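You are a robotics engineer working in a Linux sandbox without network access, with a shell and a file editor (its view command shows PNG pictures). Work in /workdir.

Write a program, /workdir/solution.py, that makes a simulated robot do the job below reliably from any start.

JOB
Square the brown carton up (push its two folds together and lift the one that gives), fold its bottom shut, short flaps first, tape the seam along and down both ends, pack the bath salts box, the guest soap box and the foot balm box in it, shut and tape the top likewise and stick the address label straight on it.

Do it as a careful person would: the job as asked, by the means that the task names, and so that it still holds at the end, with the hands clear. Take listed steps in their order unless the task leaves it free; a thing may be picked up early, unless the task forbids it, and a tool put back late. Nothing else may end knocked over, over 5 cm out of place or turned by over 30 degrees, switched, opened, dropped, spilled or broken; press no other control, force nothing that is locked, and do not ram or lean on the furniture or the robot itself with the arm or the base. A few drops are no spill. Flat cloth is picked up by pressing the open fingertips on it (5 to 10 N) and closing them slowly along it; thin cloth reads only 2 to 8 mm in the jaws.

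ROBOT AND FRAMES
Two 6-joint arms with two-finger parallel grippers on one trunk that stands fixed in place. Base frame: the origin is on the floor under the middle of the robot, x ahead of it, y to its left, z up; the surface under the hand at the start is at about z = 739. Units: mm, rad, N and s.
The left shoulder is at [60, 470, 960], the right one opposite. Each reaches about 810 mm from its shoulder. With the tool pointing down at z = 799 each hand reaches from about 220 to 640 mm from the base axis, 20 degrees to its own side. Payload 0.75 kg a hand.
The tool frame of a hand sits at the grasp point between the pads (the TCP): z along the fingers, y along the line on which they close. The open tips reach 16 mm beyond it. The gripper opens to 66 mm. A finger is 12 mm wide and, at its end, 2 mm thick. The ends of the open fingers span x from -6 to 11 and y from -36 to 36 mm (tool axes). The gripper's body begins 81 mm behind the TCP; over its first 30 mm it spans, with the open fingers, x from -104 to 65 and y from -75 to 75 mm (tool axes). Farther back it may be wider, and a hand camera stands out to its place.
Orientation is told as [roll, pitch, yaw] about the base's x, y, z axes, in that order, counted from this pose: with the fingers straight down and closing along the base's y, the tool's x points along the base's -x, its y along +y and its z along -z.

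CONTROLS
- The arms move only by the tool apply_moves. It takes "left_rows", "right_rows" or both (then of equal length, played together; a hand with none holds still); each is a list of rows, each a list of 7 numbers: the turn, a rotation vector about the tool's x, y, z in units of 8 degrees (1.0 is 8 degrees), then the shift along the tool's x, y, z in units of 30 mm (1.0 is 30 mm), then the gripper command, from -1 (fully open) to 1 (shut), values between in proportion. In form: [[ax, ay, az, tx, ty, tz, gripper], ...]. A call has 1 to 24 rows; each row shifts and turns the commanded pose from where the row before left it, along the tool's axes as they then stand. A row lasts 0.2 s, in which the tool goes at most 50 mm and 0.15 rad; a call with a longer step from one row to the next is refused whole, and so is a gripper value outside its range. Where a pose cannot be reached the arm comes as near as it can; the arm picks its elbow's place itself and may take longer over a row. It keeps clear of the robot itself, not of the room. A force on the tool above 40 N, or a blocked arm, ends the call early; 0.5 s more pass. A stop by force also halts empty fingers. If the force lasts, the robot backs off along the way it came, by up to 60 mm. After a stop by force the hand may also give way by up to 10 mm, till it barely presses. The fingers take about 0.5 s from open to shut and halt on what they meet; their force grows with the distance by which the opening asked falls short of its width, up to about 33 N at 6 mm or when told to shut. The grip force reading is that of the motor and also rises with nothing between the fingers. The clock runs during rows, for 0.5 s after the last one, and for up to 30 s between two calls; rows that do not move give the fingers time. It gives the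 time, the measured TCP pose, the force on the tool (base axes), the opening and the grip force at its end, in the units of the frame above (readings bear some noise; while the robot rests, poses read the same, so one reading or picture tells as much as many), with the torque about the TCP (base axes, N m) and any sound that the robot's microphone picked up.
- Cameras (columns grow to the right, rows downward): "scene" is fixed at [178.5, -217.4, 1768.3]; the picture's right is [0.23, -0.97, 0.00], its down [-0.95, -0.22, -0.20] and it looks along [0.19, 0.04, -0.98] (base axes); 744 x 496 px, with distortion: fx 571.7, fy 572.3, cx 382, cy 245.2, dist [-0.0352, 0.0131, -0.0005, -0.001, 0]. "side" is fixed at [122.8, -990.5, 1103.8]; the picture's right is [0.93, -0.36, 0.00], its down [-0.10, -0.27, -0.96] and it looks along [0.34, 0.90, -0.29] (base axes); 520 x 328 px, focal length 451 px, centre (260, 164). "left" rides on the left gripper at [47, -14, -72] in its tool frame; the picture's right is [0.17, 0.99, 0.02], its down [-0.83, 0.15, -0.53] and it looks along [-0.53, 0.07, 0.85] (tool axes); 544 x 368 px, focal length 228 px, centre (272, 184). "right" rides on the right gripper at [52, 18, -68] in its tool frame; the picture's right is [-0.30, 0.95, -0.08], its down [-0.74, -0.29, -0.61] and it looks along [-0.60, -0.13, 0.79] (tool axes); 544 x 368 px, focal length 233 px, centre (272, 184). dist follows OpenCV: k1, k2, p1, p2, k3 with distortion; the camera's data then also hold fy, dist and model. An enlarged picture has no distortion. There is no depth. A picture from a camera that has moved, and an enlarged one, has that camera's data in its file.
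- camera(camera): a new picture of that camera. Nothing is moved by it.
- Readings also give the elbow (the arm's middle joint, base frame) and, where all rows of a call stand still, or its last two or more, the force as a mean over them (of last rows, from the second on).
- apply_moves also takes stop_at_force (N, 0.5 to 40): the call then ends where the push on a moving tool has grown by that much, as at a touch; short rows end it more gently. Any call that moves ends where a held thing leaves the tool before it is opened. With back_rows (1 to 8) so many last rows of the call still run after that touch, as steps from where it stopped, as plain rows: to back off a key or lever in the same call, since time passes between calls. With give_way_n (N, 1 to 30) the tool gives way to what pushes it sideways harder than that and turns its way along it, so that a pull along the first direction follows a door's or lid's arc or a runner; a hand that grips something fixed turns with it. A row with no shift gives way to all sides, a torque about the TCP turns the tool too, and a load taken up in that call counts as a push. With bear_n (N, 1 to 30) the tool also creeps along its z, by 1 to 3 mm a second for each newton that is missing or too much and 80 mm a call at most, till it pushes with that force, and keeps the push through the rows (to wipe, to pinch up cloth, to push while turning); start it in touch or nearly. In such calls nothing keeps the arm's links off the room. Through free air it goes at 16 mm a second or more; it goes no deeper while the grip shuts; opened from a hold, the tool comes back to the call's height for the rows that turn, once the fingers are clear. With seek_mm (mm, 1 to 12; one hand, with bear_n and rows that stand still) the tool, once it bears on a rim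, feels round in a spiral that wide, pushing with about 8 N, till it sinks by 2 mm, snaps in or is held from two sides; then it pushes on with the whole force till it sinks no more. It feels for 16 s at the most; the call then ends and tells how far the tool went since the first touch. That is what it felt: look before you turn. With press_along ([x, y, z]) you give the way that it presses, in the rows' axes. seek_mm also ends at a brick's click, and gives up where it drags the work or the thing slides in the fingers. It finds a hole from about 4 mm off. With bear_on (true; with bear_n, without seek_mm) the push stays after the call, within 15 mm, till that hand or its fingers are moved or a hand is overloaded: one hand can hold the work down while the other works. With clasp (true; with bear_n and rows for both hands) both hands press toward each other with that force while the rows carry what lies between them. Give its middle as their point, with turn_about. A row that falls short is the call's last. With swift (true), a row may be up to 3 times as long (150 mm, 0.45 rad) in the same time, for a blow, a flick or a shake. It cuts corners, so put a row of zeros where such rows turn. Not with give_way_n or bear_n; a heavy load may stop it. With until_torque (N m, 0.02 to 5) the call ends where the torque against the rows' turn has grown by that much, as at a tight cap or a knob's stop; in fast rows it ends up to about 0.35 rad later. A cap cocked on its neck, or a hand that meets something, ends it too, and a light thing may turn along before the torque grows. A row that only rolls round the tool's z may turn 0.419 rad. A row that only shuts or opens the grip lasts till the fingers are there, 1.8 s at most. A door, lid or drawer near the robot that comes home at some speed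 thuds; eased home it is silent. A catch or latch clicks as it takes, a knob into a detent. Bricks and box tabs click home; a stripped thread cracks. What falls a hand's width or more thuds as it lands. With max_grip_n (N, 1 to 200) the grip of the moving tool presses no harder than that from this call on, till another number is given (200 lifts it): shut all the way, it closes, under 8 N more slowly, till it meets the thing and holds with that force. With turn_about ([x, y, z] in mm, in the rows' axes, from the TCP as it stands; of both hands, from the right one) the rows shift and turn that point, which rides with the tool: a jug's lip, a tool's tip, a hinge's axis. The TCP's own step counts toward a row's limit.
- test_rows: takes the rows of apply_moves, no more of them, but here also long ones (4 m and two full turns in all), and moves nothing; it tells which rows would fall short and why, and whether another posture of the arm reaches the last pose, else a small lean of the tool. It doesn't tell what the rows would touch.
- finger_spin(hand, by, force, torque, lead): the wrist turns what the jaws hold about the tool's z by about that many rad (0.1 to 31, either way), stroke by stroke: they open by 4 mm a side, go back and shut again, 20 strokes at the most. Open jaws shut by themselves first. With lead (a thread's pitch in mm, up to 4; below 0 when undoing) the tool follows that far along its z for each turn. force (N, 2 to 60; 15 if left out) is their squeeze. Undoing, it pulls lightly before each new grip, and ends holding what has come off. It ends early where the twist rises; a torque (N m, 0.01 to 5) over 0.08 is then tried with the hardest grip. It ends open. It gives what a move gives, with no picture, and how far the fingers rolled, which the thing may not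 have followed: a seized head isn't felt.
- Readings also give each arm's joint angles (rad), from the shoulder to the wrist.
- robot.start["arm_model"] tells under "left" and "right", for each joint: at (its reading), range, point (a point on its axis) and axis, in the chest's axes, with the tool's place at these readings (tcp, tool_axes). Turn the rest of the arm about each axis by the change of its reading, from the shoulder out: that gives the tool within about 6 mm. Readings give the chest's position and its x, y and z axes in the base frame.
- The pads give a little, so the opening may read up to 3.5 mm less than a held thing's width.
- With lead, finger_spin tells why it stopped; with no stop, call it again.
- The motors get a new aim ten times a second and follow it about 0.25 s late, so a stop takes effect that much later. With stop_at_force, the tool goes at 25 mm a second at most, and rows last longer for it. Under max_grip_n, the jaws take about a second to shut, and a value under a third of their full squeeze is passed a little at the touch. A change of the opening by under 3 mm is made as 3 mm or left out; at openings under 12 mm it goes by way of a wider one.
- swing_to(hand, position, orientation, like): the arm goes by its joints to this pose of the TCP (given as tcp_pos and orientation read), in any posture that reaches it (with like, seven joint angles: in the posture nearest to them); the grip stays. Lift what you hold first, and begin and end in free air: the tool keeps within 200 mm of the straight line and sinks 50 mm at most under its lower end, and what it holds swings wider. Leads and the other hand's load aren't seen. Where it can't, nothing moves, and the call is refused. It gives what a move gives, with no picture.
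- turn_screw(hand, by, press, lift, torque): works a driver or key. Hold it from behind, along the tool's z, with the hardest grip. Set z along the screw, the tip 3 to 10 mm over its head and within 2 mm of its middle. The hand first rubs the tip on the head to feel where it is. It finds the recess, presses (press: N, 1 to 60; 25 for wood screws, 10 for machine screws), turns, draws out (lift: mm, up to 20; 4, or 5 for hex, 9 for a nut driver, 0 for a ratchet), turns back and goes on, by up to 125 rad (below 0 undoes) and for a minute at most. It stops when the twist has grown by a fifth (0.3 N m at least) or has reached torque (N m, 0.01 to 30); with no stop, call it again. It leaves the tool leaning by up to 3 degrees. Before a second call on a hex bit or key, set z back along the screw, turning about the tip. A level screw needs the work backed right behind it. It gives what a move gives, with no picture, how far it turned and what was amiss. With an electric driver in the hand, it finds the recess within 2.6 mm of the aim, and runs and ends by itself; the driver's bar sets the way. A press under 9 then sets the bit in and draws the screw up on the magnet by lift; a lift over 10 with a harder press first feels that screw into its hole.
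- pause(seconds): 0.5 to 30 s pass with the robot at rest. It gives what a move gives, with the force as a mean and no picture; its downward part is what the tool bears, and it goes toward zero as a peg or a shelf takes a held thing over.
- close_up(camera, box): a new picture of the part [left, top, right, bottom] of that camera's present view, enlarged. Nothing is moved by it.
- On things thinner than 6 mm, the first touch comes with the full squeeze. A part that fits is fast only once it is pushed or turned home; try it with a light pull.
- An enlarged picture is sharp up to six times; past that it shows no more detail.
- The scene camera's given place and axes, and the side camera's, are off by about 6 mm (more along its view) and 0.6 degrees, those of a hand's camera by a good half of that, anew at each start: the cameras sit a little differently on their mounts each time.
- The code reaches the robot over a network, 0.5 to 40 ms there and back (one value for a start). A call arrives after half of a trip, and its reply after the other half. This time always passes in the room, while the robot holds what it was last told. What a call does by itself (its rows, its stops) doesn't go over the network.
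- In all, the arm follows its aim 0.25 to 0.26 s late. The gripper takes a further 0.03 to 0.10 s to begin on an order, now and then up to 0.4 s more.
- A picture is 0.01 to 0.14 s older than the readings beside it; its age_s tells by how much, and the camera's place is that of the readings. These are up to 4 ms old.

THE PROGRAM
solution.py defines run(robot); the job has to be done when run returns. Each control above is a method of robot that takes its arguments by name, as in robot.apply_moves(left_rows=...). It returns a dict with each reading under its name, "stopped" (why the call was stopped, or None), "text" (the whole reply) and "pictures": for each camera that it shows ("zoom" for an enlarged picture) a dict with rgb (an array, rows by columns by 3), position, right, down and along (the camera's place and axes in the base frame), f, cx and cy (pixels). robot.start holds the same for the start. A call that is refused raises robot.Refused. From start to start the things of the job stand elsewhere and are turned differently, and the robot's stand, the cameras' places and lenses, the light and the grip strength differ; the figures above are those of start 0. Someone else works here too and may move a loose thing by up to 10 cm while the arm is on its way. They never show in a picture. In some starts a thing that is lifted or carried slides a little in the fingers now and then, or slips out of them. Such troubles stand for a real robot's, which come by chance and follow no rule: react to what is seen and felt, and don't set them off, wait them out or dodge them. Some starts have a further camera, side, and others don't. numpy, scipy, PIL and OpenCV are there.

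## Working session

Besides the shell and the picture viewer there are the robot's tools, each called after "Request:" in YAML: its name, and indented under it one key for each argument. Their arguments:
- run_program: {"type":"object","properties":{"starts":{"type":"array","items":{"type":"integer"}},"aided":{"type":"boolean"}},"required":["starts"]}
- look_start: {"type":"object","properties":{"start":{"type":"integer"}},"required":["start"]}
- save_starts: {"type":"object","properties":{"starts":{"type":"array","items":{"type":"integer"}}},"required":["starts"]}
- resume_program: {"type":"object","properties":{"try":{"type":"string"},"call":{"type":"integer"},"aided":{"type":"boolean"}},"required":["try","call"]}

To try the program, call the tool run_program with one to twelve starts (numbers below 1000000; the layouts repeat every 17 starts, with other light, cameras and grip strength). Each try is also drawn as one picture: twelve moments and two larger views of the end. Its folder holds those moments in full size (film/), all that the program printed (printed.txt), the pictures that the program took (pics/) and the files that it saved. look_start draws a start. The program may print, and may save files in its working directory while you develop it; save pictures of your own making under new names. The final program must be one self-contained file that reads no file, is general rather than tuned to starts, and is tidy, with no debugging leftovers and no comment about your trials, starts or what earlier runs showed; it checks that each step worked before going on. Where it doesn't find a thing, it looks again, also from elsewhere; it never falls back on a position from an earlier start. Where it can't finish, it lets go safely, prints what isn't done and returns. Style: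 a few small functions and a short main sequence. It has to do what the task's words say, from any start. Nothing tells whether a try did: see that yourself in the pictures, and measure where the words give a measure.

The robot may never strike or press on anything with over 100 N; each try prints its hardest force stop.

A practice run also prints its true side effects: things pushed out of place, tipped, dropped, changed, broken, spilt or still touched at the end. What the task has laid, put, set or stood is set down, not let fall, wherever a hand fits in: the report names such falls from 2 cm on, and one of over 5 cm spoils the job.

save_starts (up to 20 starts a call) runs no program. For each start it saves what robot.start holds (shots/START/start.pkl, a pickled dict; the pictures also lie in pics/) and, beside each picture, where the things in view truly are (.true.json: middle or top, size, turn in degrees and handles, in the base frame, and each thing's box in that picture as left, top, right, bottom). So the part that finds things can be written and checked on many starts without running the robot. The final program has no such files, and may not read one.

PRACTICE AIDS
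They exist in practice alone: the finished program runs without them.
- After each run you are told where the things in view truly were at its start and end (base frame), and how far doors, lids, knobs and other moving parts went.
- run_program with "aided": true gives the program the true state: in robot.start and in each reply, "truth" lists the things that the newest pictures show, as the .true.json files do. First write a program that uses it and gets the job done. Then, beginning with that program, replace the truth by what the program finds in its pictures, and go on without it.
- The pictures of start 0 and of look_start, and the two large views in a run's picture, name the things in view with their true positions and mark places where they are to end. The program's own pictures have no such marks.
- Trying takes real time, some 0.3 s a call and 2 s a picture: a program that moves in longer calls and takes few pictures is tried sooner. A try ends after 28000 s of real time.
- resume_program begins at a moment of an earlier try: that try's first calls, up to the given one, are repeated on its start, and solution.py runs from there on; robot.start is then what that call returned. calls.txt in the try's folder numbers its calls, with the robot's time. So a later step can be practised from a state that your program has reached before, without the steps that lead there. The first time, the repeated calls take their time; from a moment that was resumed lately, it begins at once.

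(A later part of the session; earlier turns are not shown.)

```bash
cd /workdir && cat src/b_arms.py
```

```text
# ---------------------------------------------------------------- moving

DOWN = np.diag([-1.0, 1, -1])


class Arms:
    """Moves the two hands and keeps the books on what they were last told."""

    def __init__(self, robot):
        self.robot, self.now, self.sounds = robot, robot.start, []
        self.grip = {h: -1.0 for h in HANDS}
        self.offsets = {h: np.zeros(6) for h in HANDS}
        self.aim, self.sent, self.unsure = {}, {}, set()
        self.take_stock(*HANDS)

    def call(self, control, **arguments):
        reply = getattr(self.robot, control)(**arguments)
        if "left_tcp_pos" in reply:
            self.now = reply
        self.sounds += re.findall(r"rip|snap|thud", " ".join(re.findall(r"heard.*", reply["text"])))
        return reply

    def take_stock(self, *hands):
        for hand in hands:
            self.aim[hand], self.sent[hand] = self.pose(hand), self.reading(hand)
        self.unsure.update(hands)

    def reading(self, hand):
        R = Rotation.from_euler("xyz", self.now[hand + "_orientation"]).as_matrix()
        return np.array(self.now[hand + "_tcp_pos"]), R @ DOWN

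    def joints(self, hand):
        q = np.degrees(self.now[hand + "_joint angles"])[[0, 1, 3, 4, 5, 6]]
        return q * ([-1, 1, 1, -1, 1, -1] if hand == "left" else 1) + self.offsets[hand]

    def pose(self, hand):
        return nudged(hand, self.reading(hand), self.joints(hand) - self.offsets[hand], self.offsets[hand])

    def tips(self, hand):
        p, R = self.pose(hand)
        return p + R @ TIP

    def width(self, hand):
        return self.now[hand + "_grip_width"]

    def as_read(self, hand, way):
        """What the arm has to be told in order to go truly through these poses."""
        q, told = self.joints(hand), []
        for pose in way:
            q = q if (near := nearest(hand, pose, q)) is None else near
            told.append(nudged(hand, pose, q, -self.offsets[hand]))
        return told

    def play(self, ways, **options):
        """Send lists of poses, a row for each. Tells whether all of them were run."""
        count = max(map(len, ways.values()))
        told = {h: [self.sent[h]] + self.as_read(h, w + w[-1:] * (count - len(w))) for h, w in ways.items()}
        parts = [max(row_count(w[i], w[i + 1], 49, 8.5) for w in told.values()) for i in range(count)]
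        told = {h: w[:1] + [between(a, b, (k + 1) / n) for a, b, n in zip(w, w[1:], parts) for k in range(n)]
                for h, w in told.items()}
        for i in range(0, sum(parts), 24):
            rows = {h + "_rows": [np.r_[rotvec(a[1].T @ b[1]) / 8, a[1].T @ (b[0] - a[0]) / 30, self.grip[h]].tolist()
                                  for a, b in zip(w[i:i + 24], w[i + 1:])] for h, w in told.items()}
            reply = self.call("apply_moves", **rows, **options)
            short = re.search(r"(left|right) hand out of reach.*?row (\d+)", reply["text"])
            self.sent.update({h: w[i + int(short[2]) if short else min(i + 24, sum(parts))] for h, w in told.items()})
            if reply["stopped"] or short:
                self.aim.update({h: nudged(h, self.sent[h], self.joints(h), self.offsets[h]) for h in ways})
                self.take_stock(*(HANDS if reply["stopped"] else [short[1]]))
                return False
        self.aim.update({h: w[-1] for h, w in ways.items()})
        if "bear_n" in options:
            self.take_stock(*ways)
        return True

    def move(self, left=None, right=None, speed=150, rest=0, **options):
        """Take one hand or both in straight lines through a pose or a list of poses."""
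        paths = as_paths(left, right)
        ways = {h: [self.aim[h]] for h in paths}
        for i in range(max(map(len, paths.values()))):
            legs = {h: (ways[h][-1], p[min(i, len(p) - 1)]) for h, p in paths.items()}
            n = max(row_count(a, b, speed / 5, min(8, speed / 15)) for a, b in legs.values())
            for h, (a, b) in legs.items():
                ways[h] += [between(a, b, k / n) for k in range(1, n + 1)]
        return self.play({h: w[1:] + w[-1:] * rest for h, w in ways.items()}, **options)

    def shift(self, left=None, right=None, **options):
        return self.move(**{h: shifted(self.aim[h], by) for h, by in zip(HANDS, (left, right))
                            if by is not None}, **options)

    def settle(self, left=None, right=None, within=2.0, pressing=np.zeros(3), tries=4, **options):
        """Aim past what the soft joints leave undone till the hands are as wanted, but for the way they press."""
        goals = {h: p[0] for h, p in as_paths(left, right).items()}
        for _ in range(tries):
            lags = {h: (np.eye(3) - np.outer(pressing, pressing)) @ (p - self.pose(h)[0]) for h, (p, _) in goals.items()}
            fixes = {h: (self.aim[h][0] + lag * min(1, 25 / norm(lag)), goals[h][1] @ self.pose(h)[1].T @ self.aim[h][1])
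                     for h, lag in lags.items() if norm(lag) > within}
            if not fixes or not self.move(**fixes, **options):
                break

    def arrive(self, left=None, right=None, within=2.0, **options):
        """Move, and settle on the last poses."""
        if not self.move(left, right, **options):
            raise Failed("an arm was stopped on its way")
        self.settle(**{h: path[-1] for h, path in as_paths(left, right).items()}, within=within)

    def leading(self, hand, pose):
        """A pose plus the lead by which the aim now runs ahead of the hand."""
        p, R = self.pose(hand)
        return pose[0] + self.aim[hand][0] - p, self.aim[hand][1] @ R.T @ pose[1]

    def track(self, left=None, right=None, speed=100):
        """Follow paths under load, pose by pose, making up for what the joints give."""
        paths = as_paths(left, right)
        return all(self.move(**{h: self.leading(h, pose) for h, pose in zip(paths, poses)}, speed=speed)
                   for poses in zip(*paths.values()))

    def jaws(self, rest=3, force=200, **widths):
        self.grip.update({h: 1 - w / 33 for h, w in widths.items()})
        return self.play({h: [self.aim[h]] * (1 + rest) for h in widths}, max_grip_n=force)

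    def reach(self, left=None, right=None, height=1060, **widths):
        """Go through free air to where paths begin, in postures that suit the whole paths."""
        self.grip.update({h[:-6]: 1 - w / 33 for h, w in widths.items()})
        goals = {h: best_posture(h, path) for h, path in as_paths(left, right).items()}
        if min(room for _, room in goals.values()) < 0:
            raise Failed("a place is out of reach")
        if not any(self.play({h: swing(h, self.joints(h), q, height) + [forward(h, q)] * 2
                               for h, (q, _) in goals.items()}) for _ in range(3)):
            raise Failed("an arm was stopped on its way")
        for hand in self.unsure & set(goals):
            p, R = self.sent[hand]
            with contextlib.suppress(self.robot.Refused):
                self.call("swing_to", hand=hand, position=p.tolist(), like=list(self.now[hand + "_joint angles"]),
                          orientation=Rotation.from_matrix(R @ DOWN).as_euler("xyz").tolist())
                self.unsure.remove(hand)


def swing(hand, q, goal, height):
    """Poses that lead up, across and down from one posture to another, turning the wrist while high."""
    way, ends = [q], [forward(hand, q)[0], forward(hand, goal)[0]]
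    high = [SHOULDER[hand] + outward(hand, p) * np.clip(norm((p - SHOULDER[hand])[:2]), 330, 500)
            + Z * (max(height, p[2]) - SHOULDER[hand][2]) for p in ends]
    for point, wrist in (high[0], q[3:]), (high[1], goal[3:]), (ends[1], goal[3:]):
        p, w = forward(hand, q)[0], q[3:].copy()
        steps = np.linspace(0, 1, int(max(norm(point - p) / 10, np.abs(wrist - w).sum() / 3)) + 2)[1:]
        steerable = np.cumsum((np.abs(w[1] + steps * (wrist[1] - w[1])) > 20) + 0.001)
        for t, twist in zip(steps, steerable / steerable[-1]):
            q = place_with_wrist(hand, np.r_[q[:3], w + [twist, t, t] * (wrist - w)], p + t * (point - p))
            way.append(q)
    return thinned(hand, way + [goal])


def as_paths(left, right):
    return {h: [p] if isinstance(p, tuple) else list(p) for h, p in zip(HANDS, (left, right)) if p is not None}


def thinned(hand, way):
    """As few poses of a fine joint path as a row's limits allow."""
    kept = way[:1]
    for q, ahead in zip(way, way[1:]):
        if row_count(forward(hand, kept[-1]), forward(hand, ahead), 46, 8) > 1 or np.abs(ahead - kept[-1]).max() > 14:
            kept.append(q)
    return [forward(hand, q) for q in kept[1:] + way[-1:]]


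def row_count(a, b, step, angle):
    return int(max(norm(b[0] - a[0]) / step, norm(rotvec(a[1].T @ b[1])) / angle)) + 1
```

```bash
cd /workdir && cat src/c1_sight.py src/c2_carton.py src/c3_find.py
```

```text
# ---------------------------------------------------------------- pictures

TABLE = 738


class View:
    """A picture with its pinhole camera, its colours balanced on the green of the table."""

    def __init__(self, picture, gain=None):
        rgb, self.f = picture["rgb"], picture["f"]
        self.centre = np.array([picture["cx"], picture["cy"]]) - 0.5
        axes = np.column_stack([picture[k] for k in ("right", "down", "along")])
        self.pose = np.array(picture["position"], float), Rotation.from_matrix(axes).as_matrix()
        if "dist" in picture:
            K = np.array([[self.f, 0, self.centre[0]], [0, self.f, self.centre[1]], [0, 0, 1]])
            rgb = cv2.undistort(rgb, K * [1, picture["fy"] / self.f, 1], np.array(picture["dist"]), None, K)
        rgb = cv2.GaussianBlur(rgb.astype(np.float32), (0, 0), 0.8) / 255
        self.gain = self.balance(rgb) if gain is None else gain
        self.rgb = (rgb * self.gain).astype(np.float32)
        self.hue, self.vivid, self.bright = cv2.split(cv2.cvtColor(self.rgb, cv2.COLOR_RGB2HSV))

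    def pixels(self, points, pose=None):
        eye, axes = pose or self.pose
        d = (points - eye) @ axes
        return self.centre + self.f * d[..., :2] / np.maximum(d[..., 2:], 1)

    def points(self, pixels, height):
        """Where the rays through pixels meet a level plane."""
        d = (np.asarray(pixels) - self.centre) / self.f @ self.pose[1].T[:2] + self.pose[1][:, 2]
        return self.pose[0] + d * (height - self.pose[0][2]) / d[..., 2:]

    def mask(self, colour):
        hue, spread, least, most, bright = colour
        return ((np.abs(wrap(self.hue - hue)) <= spread) & (self.vivid >= least) & (self.vivid <= most)
                & (self.bright > bright))

    def balance(self, rgb):
        """The gains that give the table, the greenest large area before the robot, its usual colour."""
        ground = self.points(np.indices(rgb.shape[1::-1]).T, TABLE)
        rgb = rgb[(np.abs(ground[..., :2] - [480, -70]) < [160, 500]).all(-1)]
        rgb = rgb[rgb[:, 1] > 0.45 * np.percentile(rgb[:, 1], 85)]
        redness = rgb[:, 0] / rgb[:, 1]
        return np.array([0.41, 0.5, 0.46]) / np.median(rgb[np.abs(redness - np.percentile(redness, 12)) < 0.07], axis=0)


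def largest(mask):
    labels, count = ndimage.label(mask)
    return labels == 1 + np.argmax(np.bincount(labels.ravel(), minlength=2)[1:])


def sample(image, pixels):
    uv = np.asarray(pixels, np.float32)
    values = cv2.remap(np.asarray(image, np.float32), uv.reshape(len(uv), -1, 2), None, cv2.INTER_LINEAR)
    return values.reshape(uv.shape[:-1] + image.shape[2:])


def depths(blocks, eye, points):
    """How far beyond each point its ray from the eye first meets a block."""
    if not blocks:
        return np.full(len(points), np.inf)
    c, R, h = (np.array(v) for v in zip(*blocks))
    start, way = np.einsum("bi,bij->bj", eye - c, R), np.einsum("pi,bij->pbj", points - eye, R) + 1e-9
    near, far = ((s * np.sign(way) * h - start) / way for s in (-1, 1))
    t = np.where((near.max(-1) < far.min(-1)) & (near.max(-1) > 0), near.max(-1), np.inf).min(-1)
    return (t - 1) * np.linalg.norm(points - eye, axis=1)


def rims(blocks, eye, step):
    """Points along the blocks' outlines: the block's number, then place, tangent and outward way in its axes."""
    rows = []
    for b, (c, R, h) in enumerate(blocks):
        e = R.T @ (eye - c)
        for i, j, k in (0, 1, 2), (1, 2, 0), (2, 0, 1):
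            n = int(2 * h[i] / step)
            for sj, sk in (1, 1), (1, -1), (-1, 1), (-1, -1):
                if (sj * e[j] > h[j]) != (sk * e[k] > h[k]):
                    along, out = np.eye(3)[i], sj * np.eye(3)[j] + sk * np.eye(3)[k]
                    rows += [np.r_[b, h * (out + along * ((2 * m + 1) / n - 1)), along, out] for m in range(n)]
    return np.array(rows)


def placed(blocks, number, local):
    c, R = (np.array(v)[number] for v in list(zip(*blocks))[:2])
    return c + np.einsum("pij,pj->pi", R, local)


def edges(view, pose, blocks, inside, reach, inner, step):
    """Seek a thing's edges across its expected outline, up to reach mm off it."""
    rim, eye = rims(blocks, pose[0], step), pose[0]
    number, local = rim[:, 0].astype(int), rim[:, 1:4]
    points = placed(blocks, number, local)
    out = np.cross(placed(blocks, number, local + rim[:, 4:7]) - points, points - eye)
    out *= (np.sign((out * (placed(blocks, number, local + rim[:, 7:]) - points)).sum(1)) / np.linalg.norm(out, axis=1))[:, None]
    behind = np.minimum(*(depths(blocks, eye, points + d * out) for d in (2, 7)))
    at = view.pixels(points, pose)
    keep = ((behind > (12 if inner else 1e6)) & (depths(view.hiding, eye, points) > 0)
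            & (at > 3).all(1) & (at < np.array(view.hue.shape[::-1]) - 4).all(1) & ((points - eye) @ pose[1][:, 2] > 30))
    if keep.sum() < 3:
        return None
    at, across, free = at[keep], view.pixels((points + out)[keep], pose) - at[keep], np.isinf(behind[keep])
    scale = np.linalg.norm(across, axis=1)
    across /= scale[:, None]
    half = int(reach * np.median(scale)) + 7
    line = at[:, None] + np.arange(-half, half + 1)[:, None] * across[:, None]
    tone = sum(np.log(sample(view.rgb, line + d * across[:, None, ::-1] * [1, -1]) + 0.05) for d in (-1.5, 0, 1.5)) / 3
    own, lit = sample(inside, line), sample(view.bright, line) > 0.02
    change = np.linalg.norm(np.exp(tone[:, 2:]) - np.exp(tone[:, :-2]), axis=2)
    before, here, after = change[:, 2:-4], change[:, 3:-3], change[:, 4:-2]
    good = ((here > before) & (here >= after) & (here > 0.015) & (own[:, :-8] + own[:, 1:-7] > 0.9) & lit[:, 8:]
            & ((own[:, 8:] + own[:, 7:-1] < 1.1) | ~free[:, None]))
    offset = np.arange(4 - half, half - 3) + 0.5 * (before - after) / np.minimum(before - 2 * here + after, -1e-9)
    best = np.argsort(-here * good, axis=1)[:, :3]
    found = np.take_along_axis(np.where(good, offset, 1e3), best, axis=1) + (at * across).sum(1)[:, None]
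    return number[keep], local[keep], across / scale[:, None], found / scale[:, None]


def misses(view, pose, blocks, match):
    """How many mm each point of an outline lies off the nearest edge that was seen for it."""
    number, local, across, found = match
    off = (view.pixels(placed(blocks, number, local), pose) * across).sum(1)[:, None] - found
    return np.take_along_axis(off, np.abs(off).argmin(1)[:, None], axis=1)[:, 0]


def softened(miss, scale):
    """A miss that counts ever less, the less likely it is to be the right edge."""
    return miss / np.hypot(miss, scale)


def fit(scenery, guess, doubt, reaches, inner=False, step=6, also=lambda x: []):
    """Adjust a model's numbers till its outline lies on the edges seen.

    scenery(numbers) lists (view, camera pose, blocks, mask of the thing's colour). Gives the numbers
    and, for each view, the share of the outline that was found."""
    x = guess = np.array(guess, float)
    for reach in reaches:
        matches = [edges(*sight, reach, inner, step) for sight in scenery(x)]

        def errors(y):
            return [np.zeros(0) if m is None else misses(*sight[:3], m) for sight, m in zip(scenery(y), matches)]

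        def costs(y):
            return np.r_[softened(np.concatenate(errors(y)), reach / 2), (y - guess) / doubt, also(y)]

        x = optimize.least_squares(costs, x, x_scale=doubt, ftol=1e-5, max_nfev=30).x
    return x, np.array([(np.abs(e) < 2).sum() / max(len(e), 20) for e in errors(x)])


class Eyes:
    """Takes pictures and knows how far the cameras sit off their given places."""

    def __init__(self, arms):
        self.arms, self.whole = arms, None
        self.gain, self.mount = {}, {camera: np.zeros(6) for camera in HANDS + ("scene",)}

    def look(self, camera="scene", points=None):
        """A picture; from the scene camera, the part of it that holds the points."""
        arms = self.arms
        if points is None:
            picture = arms.call("camera", camera=camera)["pictures"][camera]
        else:
            at, size = self.whole.pixels(points), np.array(self.whole.hue.shape[::-1])
            low = np.clip(at.min(0), 0, size - 60)
            box = np.r_[low, np.clip(at.max(0), low + 60, size)]
            picture = arms.call("close_up", camera=camera, box=[int(v) for v in box])["pictures"]["zoom"]
        view = View(picture, self.gain.get(camera))
        view.camera, view.given, self.gain[camera] = camera, view.pose, view.gain
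        if camera in HANDS:
            view.joints, view.tool = arms.joints(camera) - arms.offsets[camera], arms.reading(camera)
        view.hiding = [b for h in HANDS for b in hand_blocks(h, arms.pose(h), arms.width(h))[:8 if h == camera else None]]
        view.pose = corrected(view, self.mount[camera], arms.offsets.get(camera))
        if camera == "scene" and points is None:
            self.whole = view
        return view

    def around(self, point, radius):
        return self.look("scene", point + radius * np.array([heading(a) for a in range(0, 360, 30)]))


def corrected(view, mount, offsets):
    eye, axes = view.given
    pose = eye + axes @ mount[:3], axes @ turn(mount[3:], 1)
    return nudged(view.camera, pose, view.joints, offsets) if view.camera in HANDS else pose


# ---------------------------------------------------------------- the carton

LONG, WIDE, CARD, FLAP = 220, 150, 3.6, 76.5
HALF_HEIGHT = 50.6, 46.7
BROWN = 38, 28, 0.16, 0.62, 0.12


class Carton(collections.namedtuple("Carton", "middle axes corner flaps", defaults=[90, (0,) * 8])):
    """The axes run along the front wall, to the back and toward the first four flaps.
    Walls and flaps go in the order front, right, back, left."""

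    @property
    def yaw(self):
        return bearing(self.axes[:, 0])

    def at(self, *place):
        return self.middle + self.axes @ place

    def blocks(self):
        blocks, side = [], about_z(self.corner) @ X
        for i, (along, at) in enumerate(((X, -side * WIDE), (side, X * LONG), (-X, side * WIDE), (-side, -X * LONG))):
            R = self.axes @ np.array([[along[0], -along[1], 0], [along[1], along[0], 0], Z])
            c = self.at(*at / 2) - R[:, 1] * CARD / 2
            half, height = (LONG, WIDE)[i % 2] / 2, HALF_HEIGHT[i % 2]
            blocks.append((c, R, np.array([half, CARD / 2, height])))
            for end, angle in (1, self.flaps[i]), (-1, self.flaps[i + 4]):
                F = R @ np.array([X, [0, cos(angle), end * sin(angle)], [0, -end * sin(angle), cos(angle)]])
                blocks.append((c + end * (height * R[:, 2] + FLAP / 2 * F[:, 2]), F,
                               np.array([half - CARD, CARD / 2, FLAP / 2])))
        return blocks


def lying(x, y, table, yaw, corner=2):
    """The carton on its front wall, whose middle is at x, y."""
    ex = heading(yaw)
    middle = np.array([x, y, table + CARD]) + WIDE / 2 * (cos(corner) * ex + sin(corner) * Z)
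    return Carton(middle, np.column_stack([ex, Z, np.cross(ex, Z)]), corner)


# ---------------------------------------------------------------- finding the things

def patches(view, mask, height, smooth=3):
    """The patches of a mask as rectangles on a level plane, the largest first: middle, length, width, yaw, fill."""
    mask = cv2.morphologyEx(mask.astype(np.uint8), cv2.MORPH_OPEN, np.ones((smooth, smooth)))
    found = []
    for contour in cv2.findContours(mask, cv2.RETR_EXTERNAL, cv2.CHAIN_APPROX_SIMPLE)[0]:
        ground = view.points(contour[:, 0], height)[:, :2].astype(np.float32)
        middle, (a, b), yaw = cv2.minAreaRect(ground)
        if a * b > 150 and 150 < middle[0] < 1000 and abs(middle[1]) < 900:
            found.append((np.r_[middle, height], max(a, b), min(a, b), yaw + 90 * (b > a), cv2.contourArea(ground) / (a * b)))
    return sorted(found, key=lambda p: -p[1] * p[2] * p[4])


def flat_mask(view):
    return view.mask(BROWN[:4] + (0.33,))


def find_flat(view, table):
    """x, y and yaw of the flat carton's lower long wall."""
    for middle, length, width, yaw, fill in patches(view, flat_mask(view), table + 8, 5):
        if abs(length - 370) < 30 and abs(width - 252) < 30 and fill > 0.6:
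            def slot(a):
                return sample(view.bright, view.pixels(middle + np.mgrid[-42:-29, -110:111:44, :1].T[0, [0, 5]] @ about_z(a).T)).min(1).sum()
            yaw = wrap(min(yaw, yaw + 180, key=slot))
            x, seen = fit(lambda x: [(view, view.pose, lying(*x[:2], table, x[2]).blocks(), flat_mask(view))],
                          np.r_[(middle - 75 * heading(yaw))[:2], yaw], [20, 20, 5], (12, 6))
            return x


BOXES = {"guest soap": ((66, 26, 0.25, 1, 0.25), (80, 52, 30)),
         "bath salts": ((268, 35, 0.22, 1, 0.1), (110, 52, 40)),
         "foot balm": ((181, 22, 0.32, 1, 0.2), (75, 40, 36))}
RED, AMBER, WHITE, GREEN = (0, 17, 0.5, 1, 0.12), (35, 16, 0.6, 1, 0.12), (0, 180, 0, 0.2, 0), (150, 35, 0.09, 0.36, 0.2)


def filled(view, mask, gap_mm):
    """A mask with the gaps up to some width and the holes in it closed."""
    size = int(gap_mm * view.f / (view.pose[0][2] - TABLE)) | 1
    return ndimage.binary_fill_holes(cv2.morphologyEx(mask.astype(np.uint8), cv2.MORPH_CLOSE,
                                                      cv2.getStructuringElement(cv2.MORPH_ELLIPSE, (size, size))))


def pale(view):
    """Where the picture shows white paper."""
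    blue = view.rgb[..., 2]
    small = cv2.resize(blue, None, fx=1 / 8, fy=1 / 8, interpolation=cv2.INTER_AREA)
    size = min(int(25 * view.f / (view.pose[0][2] - TABLE)), 41)
    return (view.vivid < 0.3) & (blue > 1.18 * cv2.resize(ndimage.percentile_filter(small, 55, size), blue.shape[::-1]))


def find_box(view, name, floor):
    """A box as a block whose x runs along its top: by the white field in its colour or, on another face, by that alone."""
    colour, size = BOXES[name]
    rated = []
    for middle, length, width, yaw, fill in patches(view, filled(view, pale(view), 6), floor + size[2], 5):
        if 0.74 < length / size[0] < 1.16 and 0.6 < width / size[1] < 1.2 and fill > 0.75:
            near = view.pixels(middle + np.mgrid[-1:1:41j, -1:1:41j, :1].T[0] * [length / 2 + 12, width / 2 + 12, 0] @ about_z(yaw).T)
            votes = {other: sample(view.mask(BOXES[other][0]), near).mean() for other in BOXES}
            rated.append((2 * votes[name] - sum(votes.values()), middle, yaw, size))
    for middle, length, width, yaw, fill in patches(view, filled(view, view.mask(colour) & (view.vivid > 0.4), 6), floor + 30, 5):
        for sides in np.array(size)[[[0, 1, 2], [0, 2, 1]]]:
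            slant = np.abs(about_z(yaw).T @ unit(view.pose[0] - middle)) * sides[2]
            off = norm([length, width] - sides[:2] - slant[:2])
            rated.append((0.03 - off / 700 - (fill < 0.75), middle, yaw, sides))
    vote, middle, yaw, sides = max(rated, key=lambda r: r[0], default=(0,) * 4)
    return (np.r_[middle[:2], floor + sides[2] / 2], about_z(yaw), np.array(sides) / 2) if vote > 0.01 else None


def disc(pose, middle, radius, low, high, count):
    return [block(pose[0] + pose[1] @ middle, pose[1] @ about_z(180 * i / count),
                  *(np.array([radius, radius * np.tan(np.pi / 2 / count), 0]) * s + z * Z for s, z in ((-1, low), (1, high))))
            for i in range(count)]


ROLL, ROLLER = np.array([38, 9, 0]), np.array([142, -51, 0])


def gun_blocks(pose):
    return ([block(*pose, [-153, -29, -14], [-26, -6, 14]), block(*pose, [80, -63, -29], [154, -5, 29])]
            + disc(pose, ROLL, 53, -29, 29, 4))


def find_gun(view, table):
    """The pose of the tape gun as it lies on its side: x runs from the handle to the roller."""
    mask = view.mask(RED)
    hubs = [p for p in patches(view, mask, table + 53) if abs(p[1] - 74) < 14 and abs(p[2] - 74) < 20]
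    handles = [p for p in patches(view, mask, table + 29) if 70 < p[1] < 160 and 18 < p[2] < 55]
    for hub, handle in itertools.product(hubs, handles):
        def pose(x):
            return np.r_[x[:2], table + 29], about_z(x[2])

        yaw = handle[3] + 180 * (heading(handle[3]) @ (hub[0] - handle[0]) < 0)
        x, seen = fit(lambda x: [(view, view.pose, gun_blocks(pose(x))[:1] + disc(pose(x), ROLL, 37, 23, 25, 9), mask)],
                      [*(hub[0] - about_z(yaw) @ ROLL)[:2], yaw], [20, 20, 10], (12, 5), step=4)
        if seen[0] > 0.45:
            return pose(x)


def label_block(pose):
    return block(*pose, [-57, -38, -0.2], [57, 38, 0.2])


def find_label(view, height):
    """The pose of the address label at a height: x runs along it, away from the robot."""
    mask = filled(view, pale(view), 5)
    for middle, length, width, yaw, fill in patches(view, mask, height, 5):
        if abs(length - 114) < 14 and abs(width - 76) < 12 and fill > 0.8:
            x, seen = fit(lambda x: [(view, view.pose, [label_block((np.r_[x[:2], height], about_z(x[2])))], mask)],
                          [*middle[:2], yaw], [10, 10, 5], (6, 3), step=3)
            return np.r_[x[:2], height], about_z(wrap(x[2], 180))


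def find_leaflet(view, table):
    """The standing leaflet as blocks: its foot is the nearest long line with table before it and white behind."""
    green, white, rated = view.mask(GREEN), view.mask(WHITE[:4] + (0.5,)) & ~view.mask(GREEN), []
    for yaw in range(-36, 37, 3):
        grid = np.mgrid[480:900:4, -900:500:10, table:table + 1].T[0] @ about_z(yaw).T
        before, behind = (sample(m, view.pixels(grid + d * heading(yaw))) for m, d in ((green, -8), (white, 8)))
        score = ndimage.uniform_filter1d(before * behind, 42, axis=0, mode="constant") - np.arange(grid.shape[1]) / 400
        rated.append((score.max(), grid.reshape(-1, 3)[score.argmax()], about_z(yaw)))
    score, *foot = max(rated, key=lambda r: r[0])
    return [block(*foot, [d, -215, 0], [193 - d, 215, 2.76 * (d + 32)]) for d in (0, 32, 64) if score > 0.2]


def find_table(view, table):
    """The outline of the part of the table that lies before the robot."""
    grid = np.mgrid[150:800:4, -720:520:4, table:table + 1].T[0]
    green = ndimage.binary_opening(sample(view.mask(GREEN), view.pixels(grid)) > 0.5, iterations=2)
    return cv2.convexHull(grid[largest(green)][:, :2].astype(np.float32))
```

```bash
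cd /workdir && cat src/d_calibrate.py src/e_cell.py src/f_boxes.py
```

```text
# ---------------------------------------------------------------- calibration

PARK = {"left": tips_at([300, 640, 1020], DOWN), "right": tips_at([290, -740, 1020], DOWN)}


def viewpoints(hand, camera, target, q, count=8):
    """Postures, as unlike as possible, in which a hand's camera looks at a point; each near the one before."""
    options = []
    for toward, tilt, roll, distance in itertools.product(range(0, 360, 45), (10, 45, 75), range(0, 360, 45), (280, 400, 540)):
        R = leaning(heading(toward), tilt, roll)
        gaze = R @ camera[1] @ unit([0, -0.25, 1])
        pose = target - distance * gaze - R @ camera[0], R
        if gaze[2] < -0.55 and pose[0][2] < 1150:
            option, room = best_posture(hand, [pose])
            span = corners(hand_blocks(hand, pose)[:12]) if room > 12 and abs(option[3]) < 100 else None
            if span is not None and span[:, 2].min() > 880 and 130 < span[:, 0].min() and span[:, 0].max() < 570:
                options.append(option)
    chosen = [q]
    for _ in range(count):
        chosen.append(max(options, key=lambda o: min(norm((o - c) * [3, 3, 3, 1, 1, 0.7]) for c in chosen)))
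    for i in range(1, count):
        chosen[i:] = sorted(chosen[i:], key=lambda o: norm(o - chosen[i - 1]))
    return chosen[1:]


def fingertip_gauge(views):
    """Makes a function that tells by how many pixels a camera's mount would misplace the open fingertips."""
    view, gauges = views[0], []
    dark = ndimage.binary_opening(np.max([v.bright for v in views], axis=0) < 0.45, iterations=1)
    labels = ndimage.label(dark[:230])[0]
    for side in 1, -1:
        tip, root, other = (view.tool[0] + np.array(p) * [1, side, 1] @ view.tool[1].T
                            for p in ([[-3, 33.5, 16], [9.4, 33.5, 16]], [0, 38, 0], [0, -38, 0]))
        near = np.argwhere(labels)[:, ::-1]
        finger = np.argwhere(labels == labels[tuple(near[np.argmin(((near - view.pixels(root)) ** 2).sum(1))][::-1])])
        ways = np.array([heading(bearing(view.pixels(other) - view.pixels(root)) + side * a)[:2] for a in (0, 30, 55)])
        gauges.append((tip, ways, (finger[:, ::-1] @ ways.T).max(0) + 0.7))
    return lambda mount: np.concatenate([(view.pixels(tip, corrected(view, mount, 0)) @ ways.T).max(0) - seen
                                         for tip, ways, seen in gauges])


def calibrate(arms, eyes, views, flat):
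    """Find the joints' offsets, the cameras' places and the table's height from views of the flat carton."""
    masks = [flat_mask(view) for view in views]
    parts = {"scene": slice(4, 10), "left": slice(10, 22), "right": slice(22, 34)}

    def scenery(x):
        blocks = lying(*x[:4]).blocks()
        return [(v, corrected(v, *np.split(x[parts[v.camera]], [6])), blocks, m) for v, m in zip(views, masks)]

    gauges = {h: fingertip_gauge([v for v in views if v.camera == h]) for h in HANDS}

    def fingertips(x):
        return 15 * softened(np.concatenate([gauges[h](x[parts[h]][:6]) for h in HANDS]), 15)

    hand = [3, 3, 4, 0.35, 0.35, 0.35, 1, 1, 1, 2, 2, 4]
    x, seen = fit(scenery, np.r_[flat[:2], TABLE, flat[2], np.zeros(30)], [30, 30, 10, 3, 5, 5, 10, 0.6, 0.6, 0.6] + 2 * hand,
                  (70, 35, 15, 6, 3), step=14, also=fingertips)
    if np.median(seen) < 0.6:
        raise Failed("the cameras do not agree on where the carton lies")
    for camera, part in parts.items():
        eyes.mount[camera] = x[part][:6]
    for hand in HANDS:
        arms.offsets[hand] = x[parts[hand]][6:]
    return x[[0, 1, 3]], x[2]


# ---------------------------------------------------------------- the robot at its table

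def best(options, margins, enough, what):
    """The first option whose margins (mm or degrees) are all enough, else the one with the widest."""
    widest, choice = -np.inf, None
    for option in options:
        least = np.inf
        for margin in margins(option):
            least = min(least, margin)
            if least <= widest:
                break
        if least > widest:
            widest, choice = least, option
        if widest >= enough:
            break
    if widest < -5:
        raise Failed(f"there is no room to {what}")
    return choice


class Cell(Arms):
    """The arms, their eyes and what has been seen."""

    def __init__(self, robot):
        super().__init__(robot)
        self.eyes, self.table, self.outline = Eyes(self), TABLE, None
        self.flat = self.carton = self.gun = self.label = self.workplace = None
        self.solids = {"trunk": TRUNK}

    def obstacles(self, *but):
        return [b for name, blocks in self.solids.items() if name not in but for b in blocks]

    def on_table(self, point):
        return cv2.pointPolygonTest(self.outline, (float(point[0]), float(point[1])), True)

    def margins(self, hand, path, obstacles, width=66):
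        """The room that a hand has on a path: in its joints, to the obstacles and over the table."""
        yield best_posture(hand, path)[1] + 5
        for pose in path:
            blocks = hand_blocks(hand, pose, width)
            yield min(gap(blocks, obstacles), min(c[2] - np.abs(R[2]) @ h for c, R, h in blocks[8:]) - self.table + 5)

    def park(self, *hands):
        self.reach(**{h: PARK[h] for h in hands or HANDS})

    def seek(self, what, finder, near, radius):
        """Look for a thing; failing that, again with the arms out of the way, then with the hands' cameras."""
        found = finder(self.eyes.around(near, radius))
        if found is None:
            self.park()
            found = finder(self.eyes.look())
        for hand, y in ("left", 300), ("left", 50), ("right", -250), ("right", -550):
            if found is None:
                self.reach(**{hand: tips_at([330, y, 1080], DOWN)})
                found = finder(self.eyes.look(hand))
                self.park(hand)
        if found is None:
            raise Failed(f"the {what} is not to be seen")
        return found

    def see_box(self, name):
        self.solids[name] = [self.seek(name + " box", lambda v: find_box(v, name, self.table), self.solids[name][0][0], 200)]
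        return self.solids[name][0]

    def see_gun(self, near, radius):
        self.gun = self.seek("tape gun", lambda v: find_gun(v, self.table), near, radius)
        self.solids["gun"] = gun_blocks(self.gun)

    def see_label(self, near, radius):
        self.label = self.seek("address label", lambda v: find_label(v, self.table + 75), near, radius)
        self.solids["feeder"] = [block(*self.label, [-33, -60, -75], [85, 60, 0]), label_block(self.label)]


def survey(cell):
    """Calibrate arms and cameras on the flat carton, then find everything else."""
    cameras = {h: (R.T @ (eye - p), R.T @ axes) for h in HANDS
               for (p, R), (eye, axes) in [(cell.pose(h), View(cell.robot.start["pictures"][h], 1).pose)]}
    cell.park()
    whole = cell.eyes.look()
    flat = cell.seek("flat carton", lambda v: find_flat(v, TABLE), np.array([450, -230, TABLE]), 380)
    middle = lying(*flat[:2], TABLE, flat[2]).middle
    views = [cell.eyes.around(middle, 250)]
    for hand in HANDS:
        for q in viewpoints(hand, cameras[hand], middle, cell.joints(hand)):
            cell.reach(**{hand: forward(hand, q)}, height=980)
            views.append(cell.eyes.look(hand))
        cell.park(hand)
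    cell.flat, cell.table = calibrate(cell, cell.eyes, views, flat)
    whole.pose = corrected(whole, cell.eyes.mount["scene"], None)
    cell.outline, cell.solids["leaflet"] = find_table(whole, cell.table), find_leaflet(whole, cell.table)
    cell.see_gun(np.array([520, -520, cell.table]), 360)
    cell.see_label(np.array([560, 120, cell.table]), 300)
    for name in BOXES:
        cell.solids[name] = [cell.seek(name + " box", lambda v: find_box(v, name, cell.table), np.array([450, 130, cell.table]), 320)]


# ---------------------------------------------------------------- moving the boxes

BOX_GRIP = 8


def box_grasp(box, tilt, roll, side=0):
    """Fingers across a box, leaning along it by tilt and sideways by side."""
    middle, R, half = box
    return tips_at(middle + (half[2] - 20) * Z, turn(R[:, 0], side) @ leaning(R[:, 0], tilt, roll))


def carried(pose, old, new):
    """Where a pose gets to that rides along with a thing."""
    R = new[1] @ old[1].T
    return new[0] + R @ (pose[0] - old[0]), R @ pose[1]


def grasps(box):
    return [box_grasp(box, tilt, roll, side) for side in (0, 10, -10, 18, -18) for tilt in (0, 15, -15, 30, -30) for roll in (0, 180)]


def pick_box(cell, hand, name, plan):
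    """Lift a box. plan(box) gives the hand's path, from the grasp on; the path that was used is returned."""
    box = cell.see_box(name)
    for _ in range(5):
        path = plan(box)
        above = shifted(path[0], 70 * Z)
        cell.reach(**{hand: [above, path[0]], hand + "_width": 66}, height=980)
        seen = find_box(cell.eyes.look(hand), name, cell.table)
        if seen is None or norm(seen[0] - box[0]) > 15:
            cell.park(hand)
            box, before = cell.see_box(name), box
            if seen is not None or norm(box[0] - before[0]) > 4:
                continue
            cell.reach(**{hand: [above, path[0]]}, height=980)
            seen = before
        turned = about_z(wrap(bearing(seen[1][:, 0]) - bearing(box[1][:, 0]), 180)) @ box[1]
        grasp = carried(path[0], box, (seen[0], turned))
        cell.arrive(**{hand: shifted(grasp, 32 * Z)})
        cell.arrive(**{hand: grasp}, speed=80)
        cell.jaws(force=BOX_GRIP, rest=5, **{hand: 0})
        cell.shift(**{hand: 110 * Z})
        if cell.width(hand) > 1.5 * box[2][1]:
            cell.solids[name] = []
            return path
        cell.jaws(**{hand: 66})
        cell.park(hand)
        box = cell.see_box(name)
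    raise Failed(f"the {name} box could not be picked up")


def lower_box(cell, hand, pose):
    """Set a held box down where the hand has this pose, and let go."""
    cell.arrive(**{hand: shifted(pose, 14 * Z)}, within=3)
    for _ in range(3):
        height = cell.pose(hand)[0][2]
        cell.shift(**{hand: -min(height - pose[0][2] + 5, 16) * Z}, speed=40)
        if cell.pose(hand)[0][2] < pose[0][2] + 1 or height - cell.pose(hand)[0][2] < 1:
            break
    cell.jaws(**{hand: 66})


def move_box(cell, name, spots, keep_clear, also=lambda spot: ()):
    """Carry a box with the left hand to the best of some places (x, y, yaw)."""
    others, chosen = cell.obstacles(name), {}

    def plan(box):
        def place_margins(spot):
            yield min(map(cell.on_table, corners([spot])))
            yield gap([spot], others + keep_clear) - 15
            yield from also(spot)
            yield from cell.margins("left", [shifted(carried(grasp, box, spot), h * Z) for h in (110, 0)], others)

        grasp = best(grasps(box), lambda g: cell.margins("left", [shifted(g, 110 * Z), g], others), 10, f"grasp the {name} box")
        chosen["spot"] = best(((np.array([x, y, box[0][2]]), about_z(yaw), box[2]) for x, y, yaw in spots),
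                              place_margins, 12, f"put the {name} box")
        return [grasp, carried(grasp, box, chosen["spot"])]

    place = pick_box(cell, "left", name, plan)[1]
    cell.reach([shifted(place, 110 * Z), place], height=900)
    lower_box(cell, "left", place)
    cell.shift(90 * Z)
    cell.solids[name] = [chosen["spot"]]


def clear_boxes(cell, needed):
    """Set aside the boxes that stand where room is needed."""
    spots = sorted(itertools.product(range(260, 600, 20), range(120, 460, 20), range(0, 360, 45)),
                   key=lambda s: np.hypot(s[0] - 380, s[1] - 300))
    for name in sorted(BOXES, key=lambda name: -cell.solids[name][0][0][1]):
        for _ in range(3):
            if gap(cell.solids[name], needed) < 15:
                move_box(cell, name, spots, needed)
```

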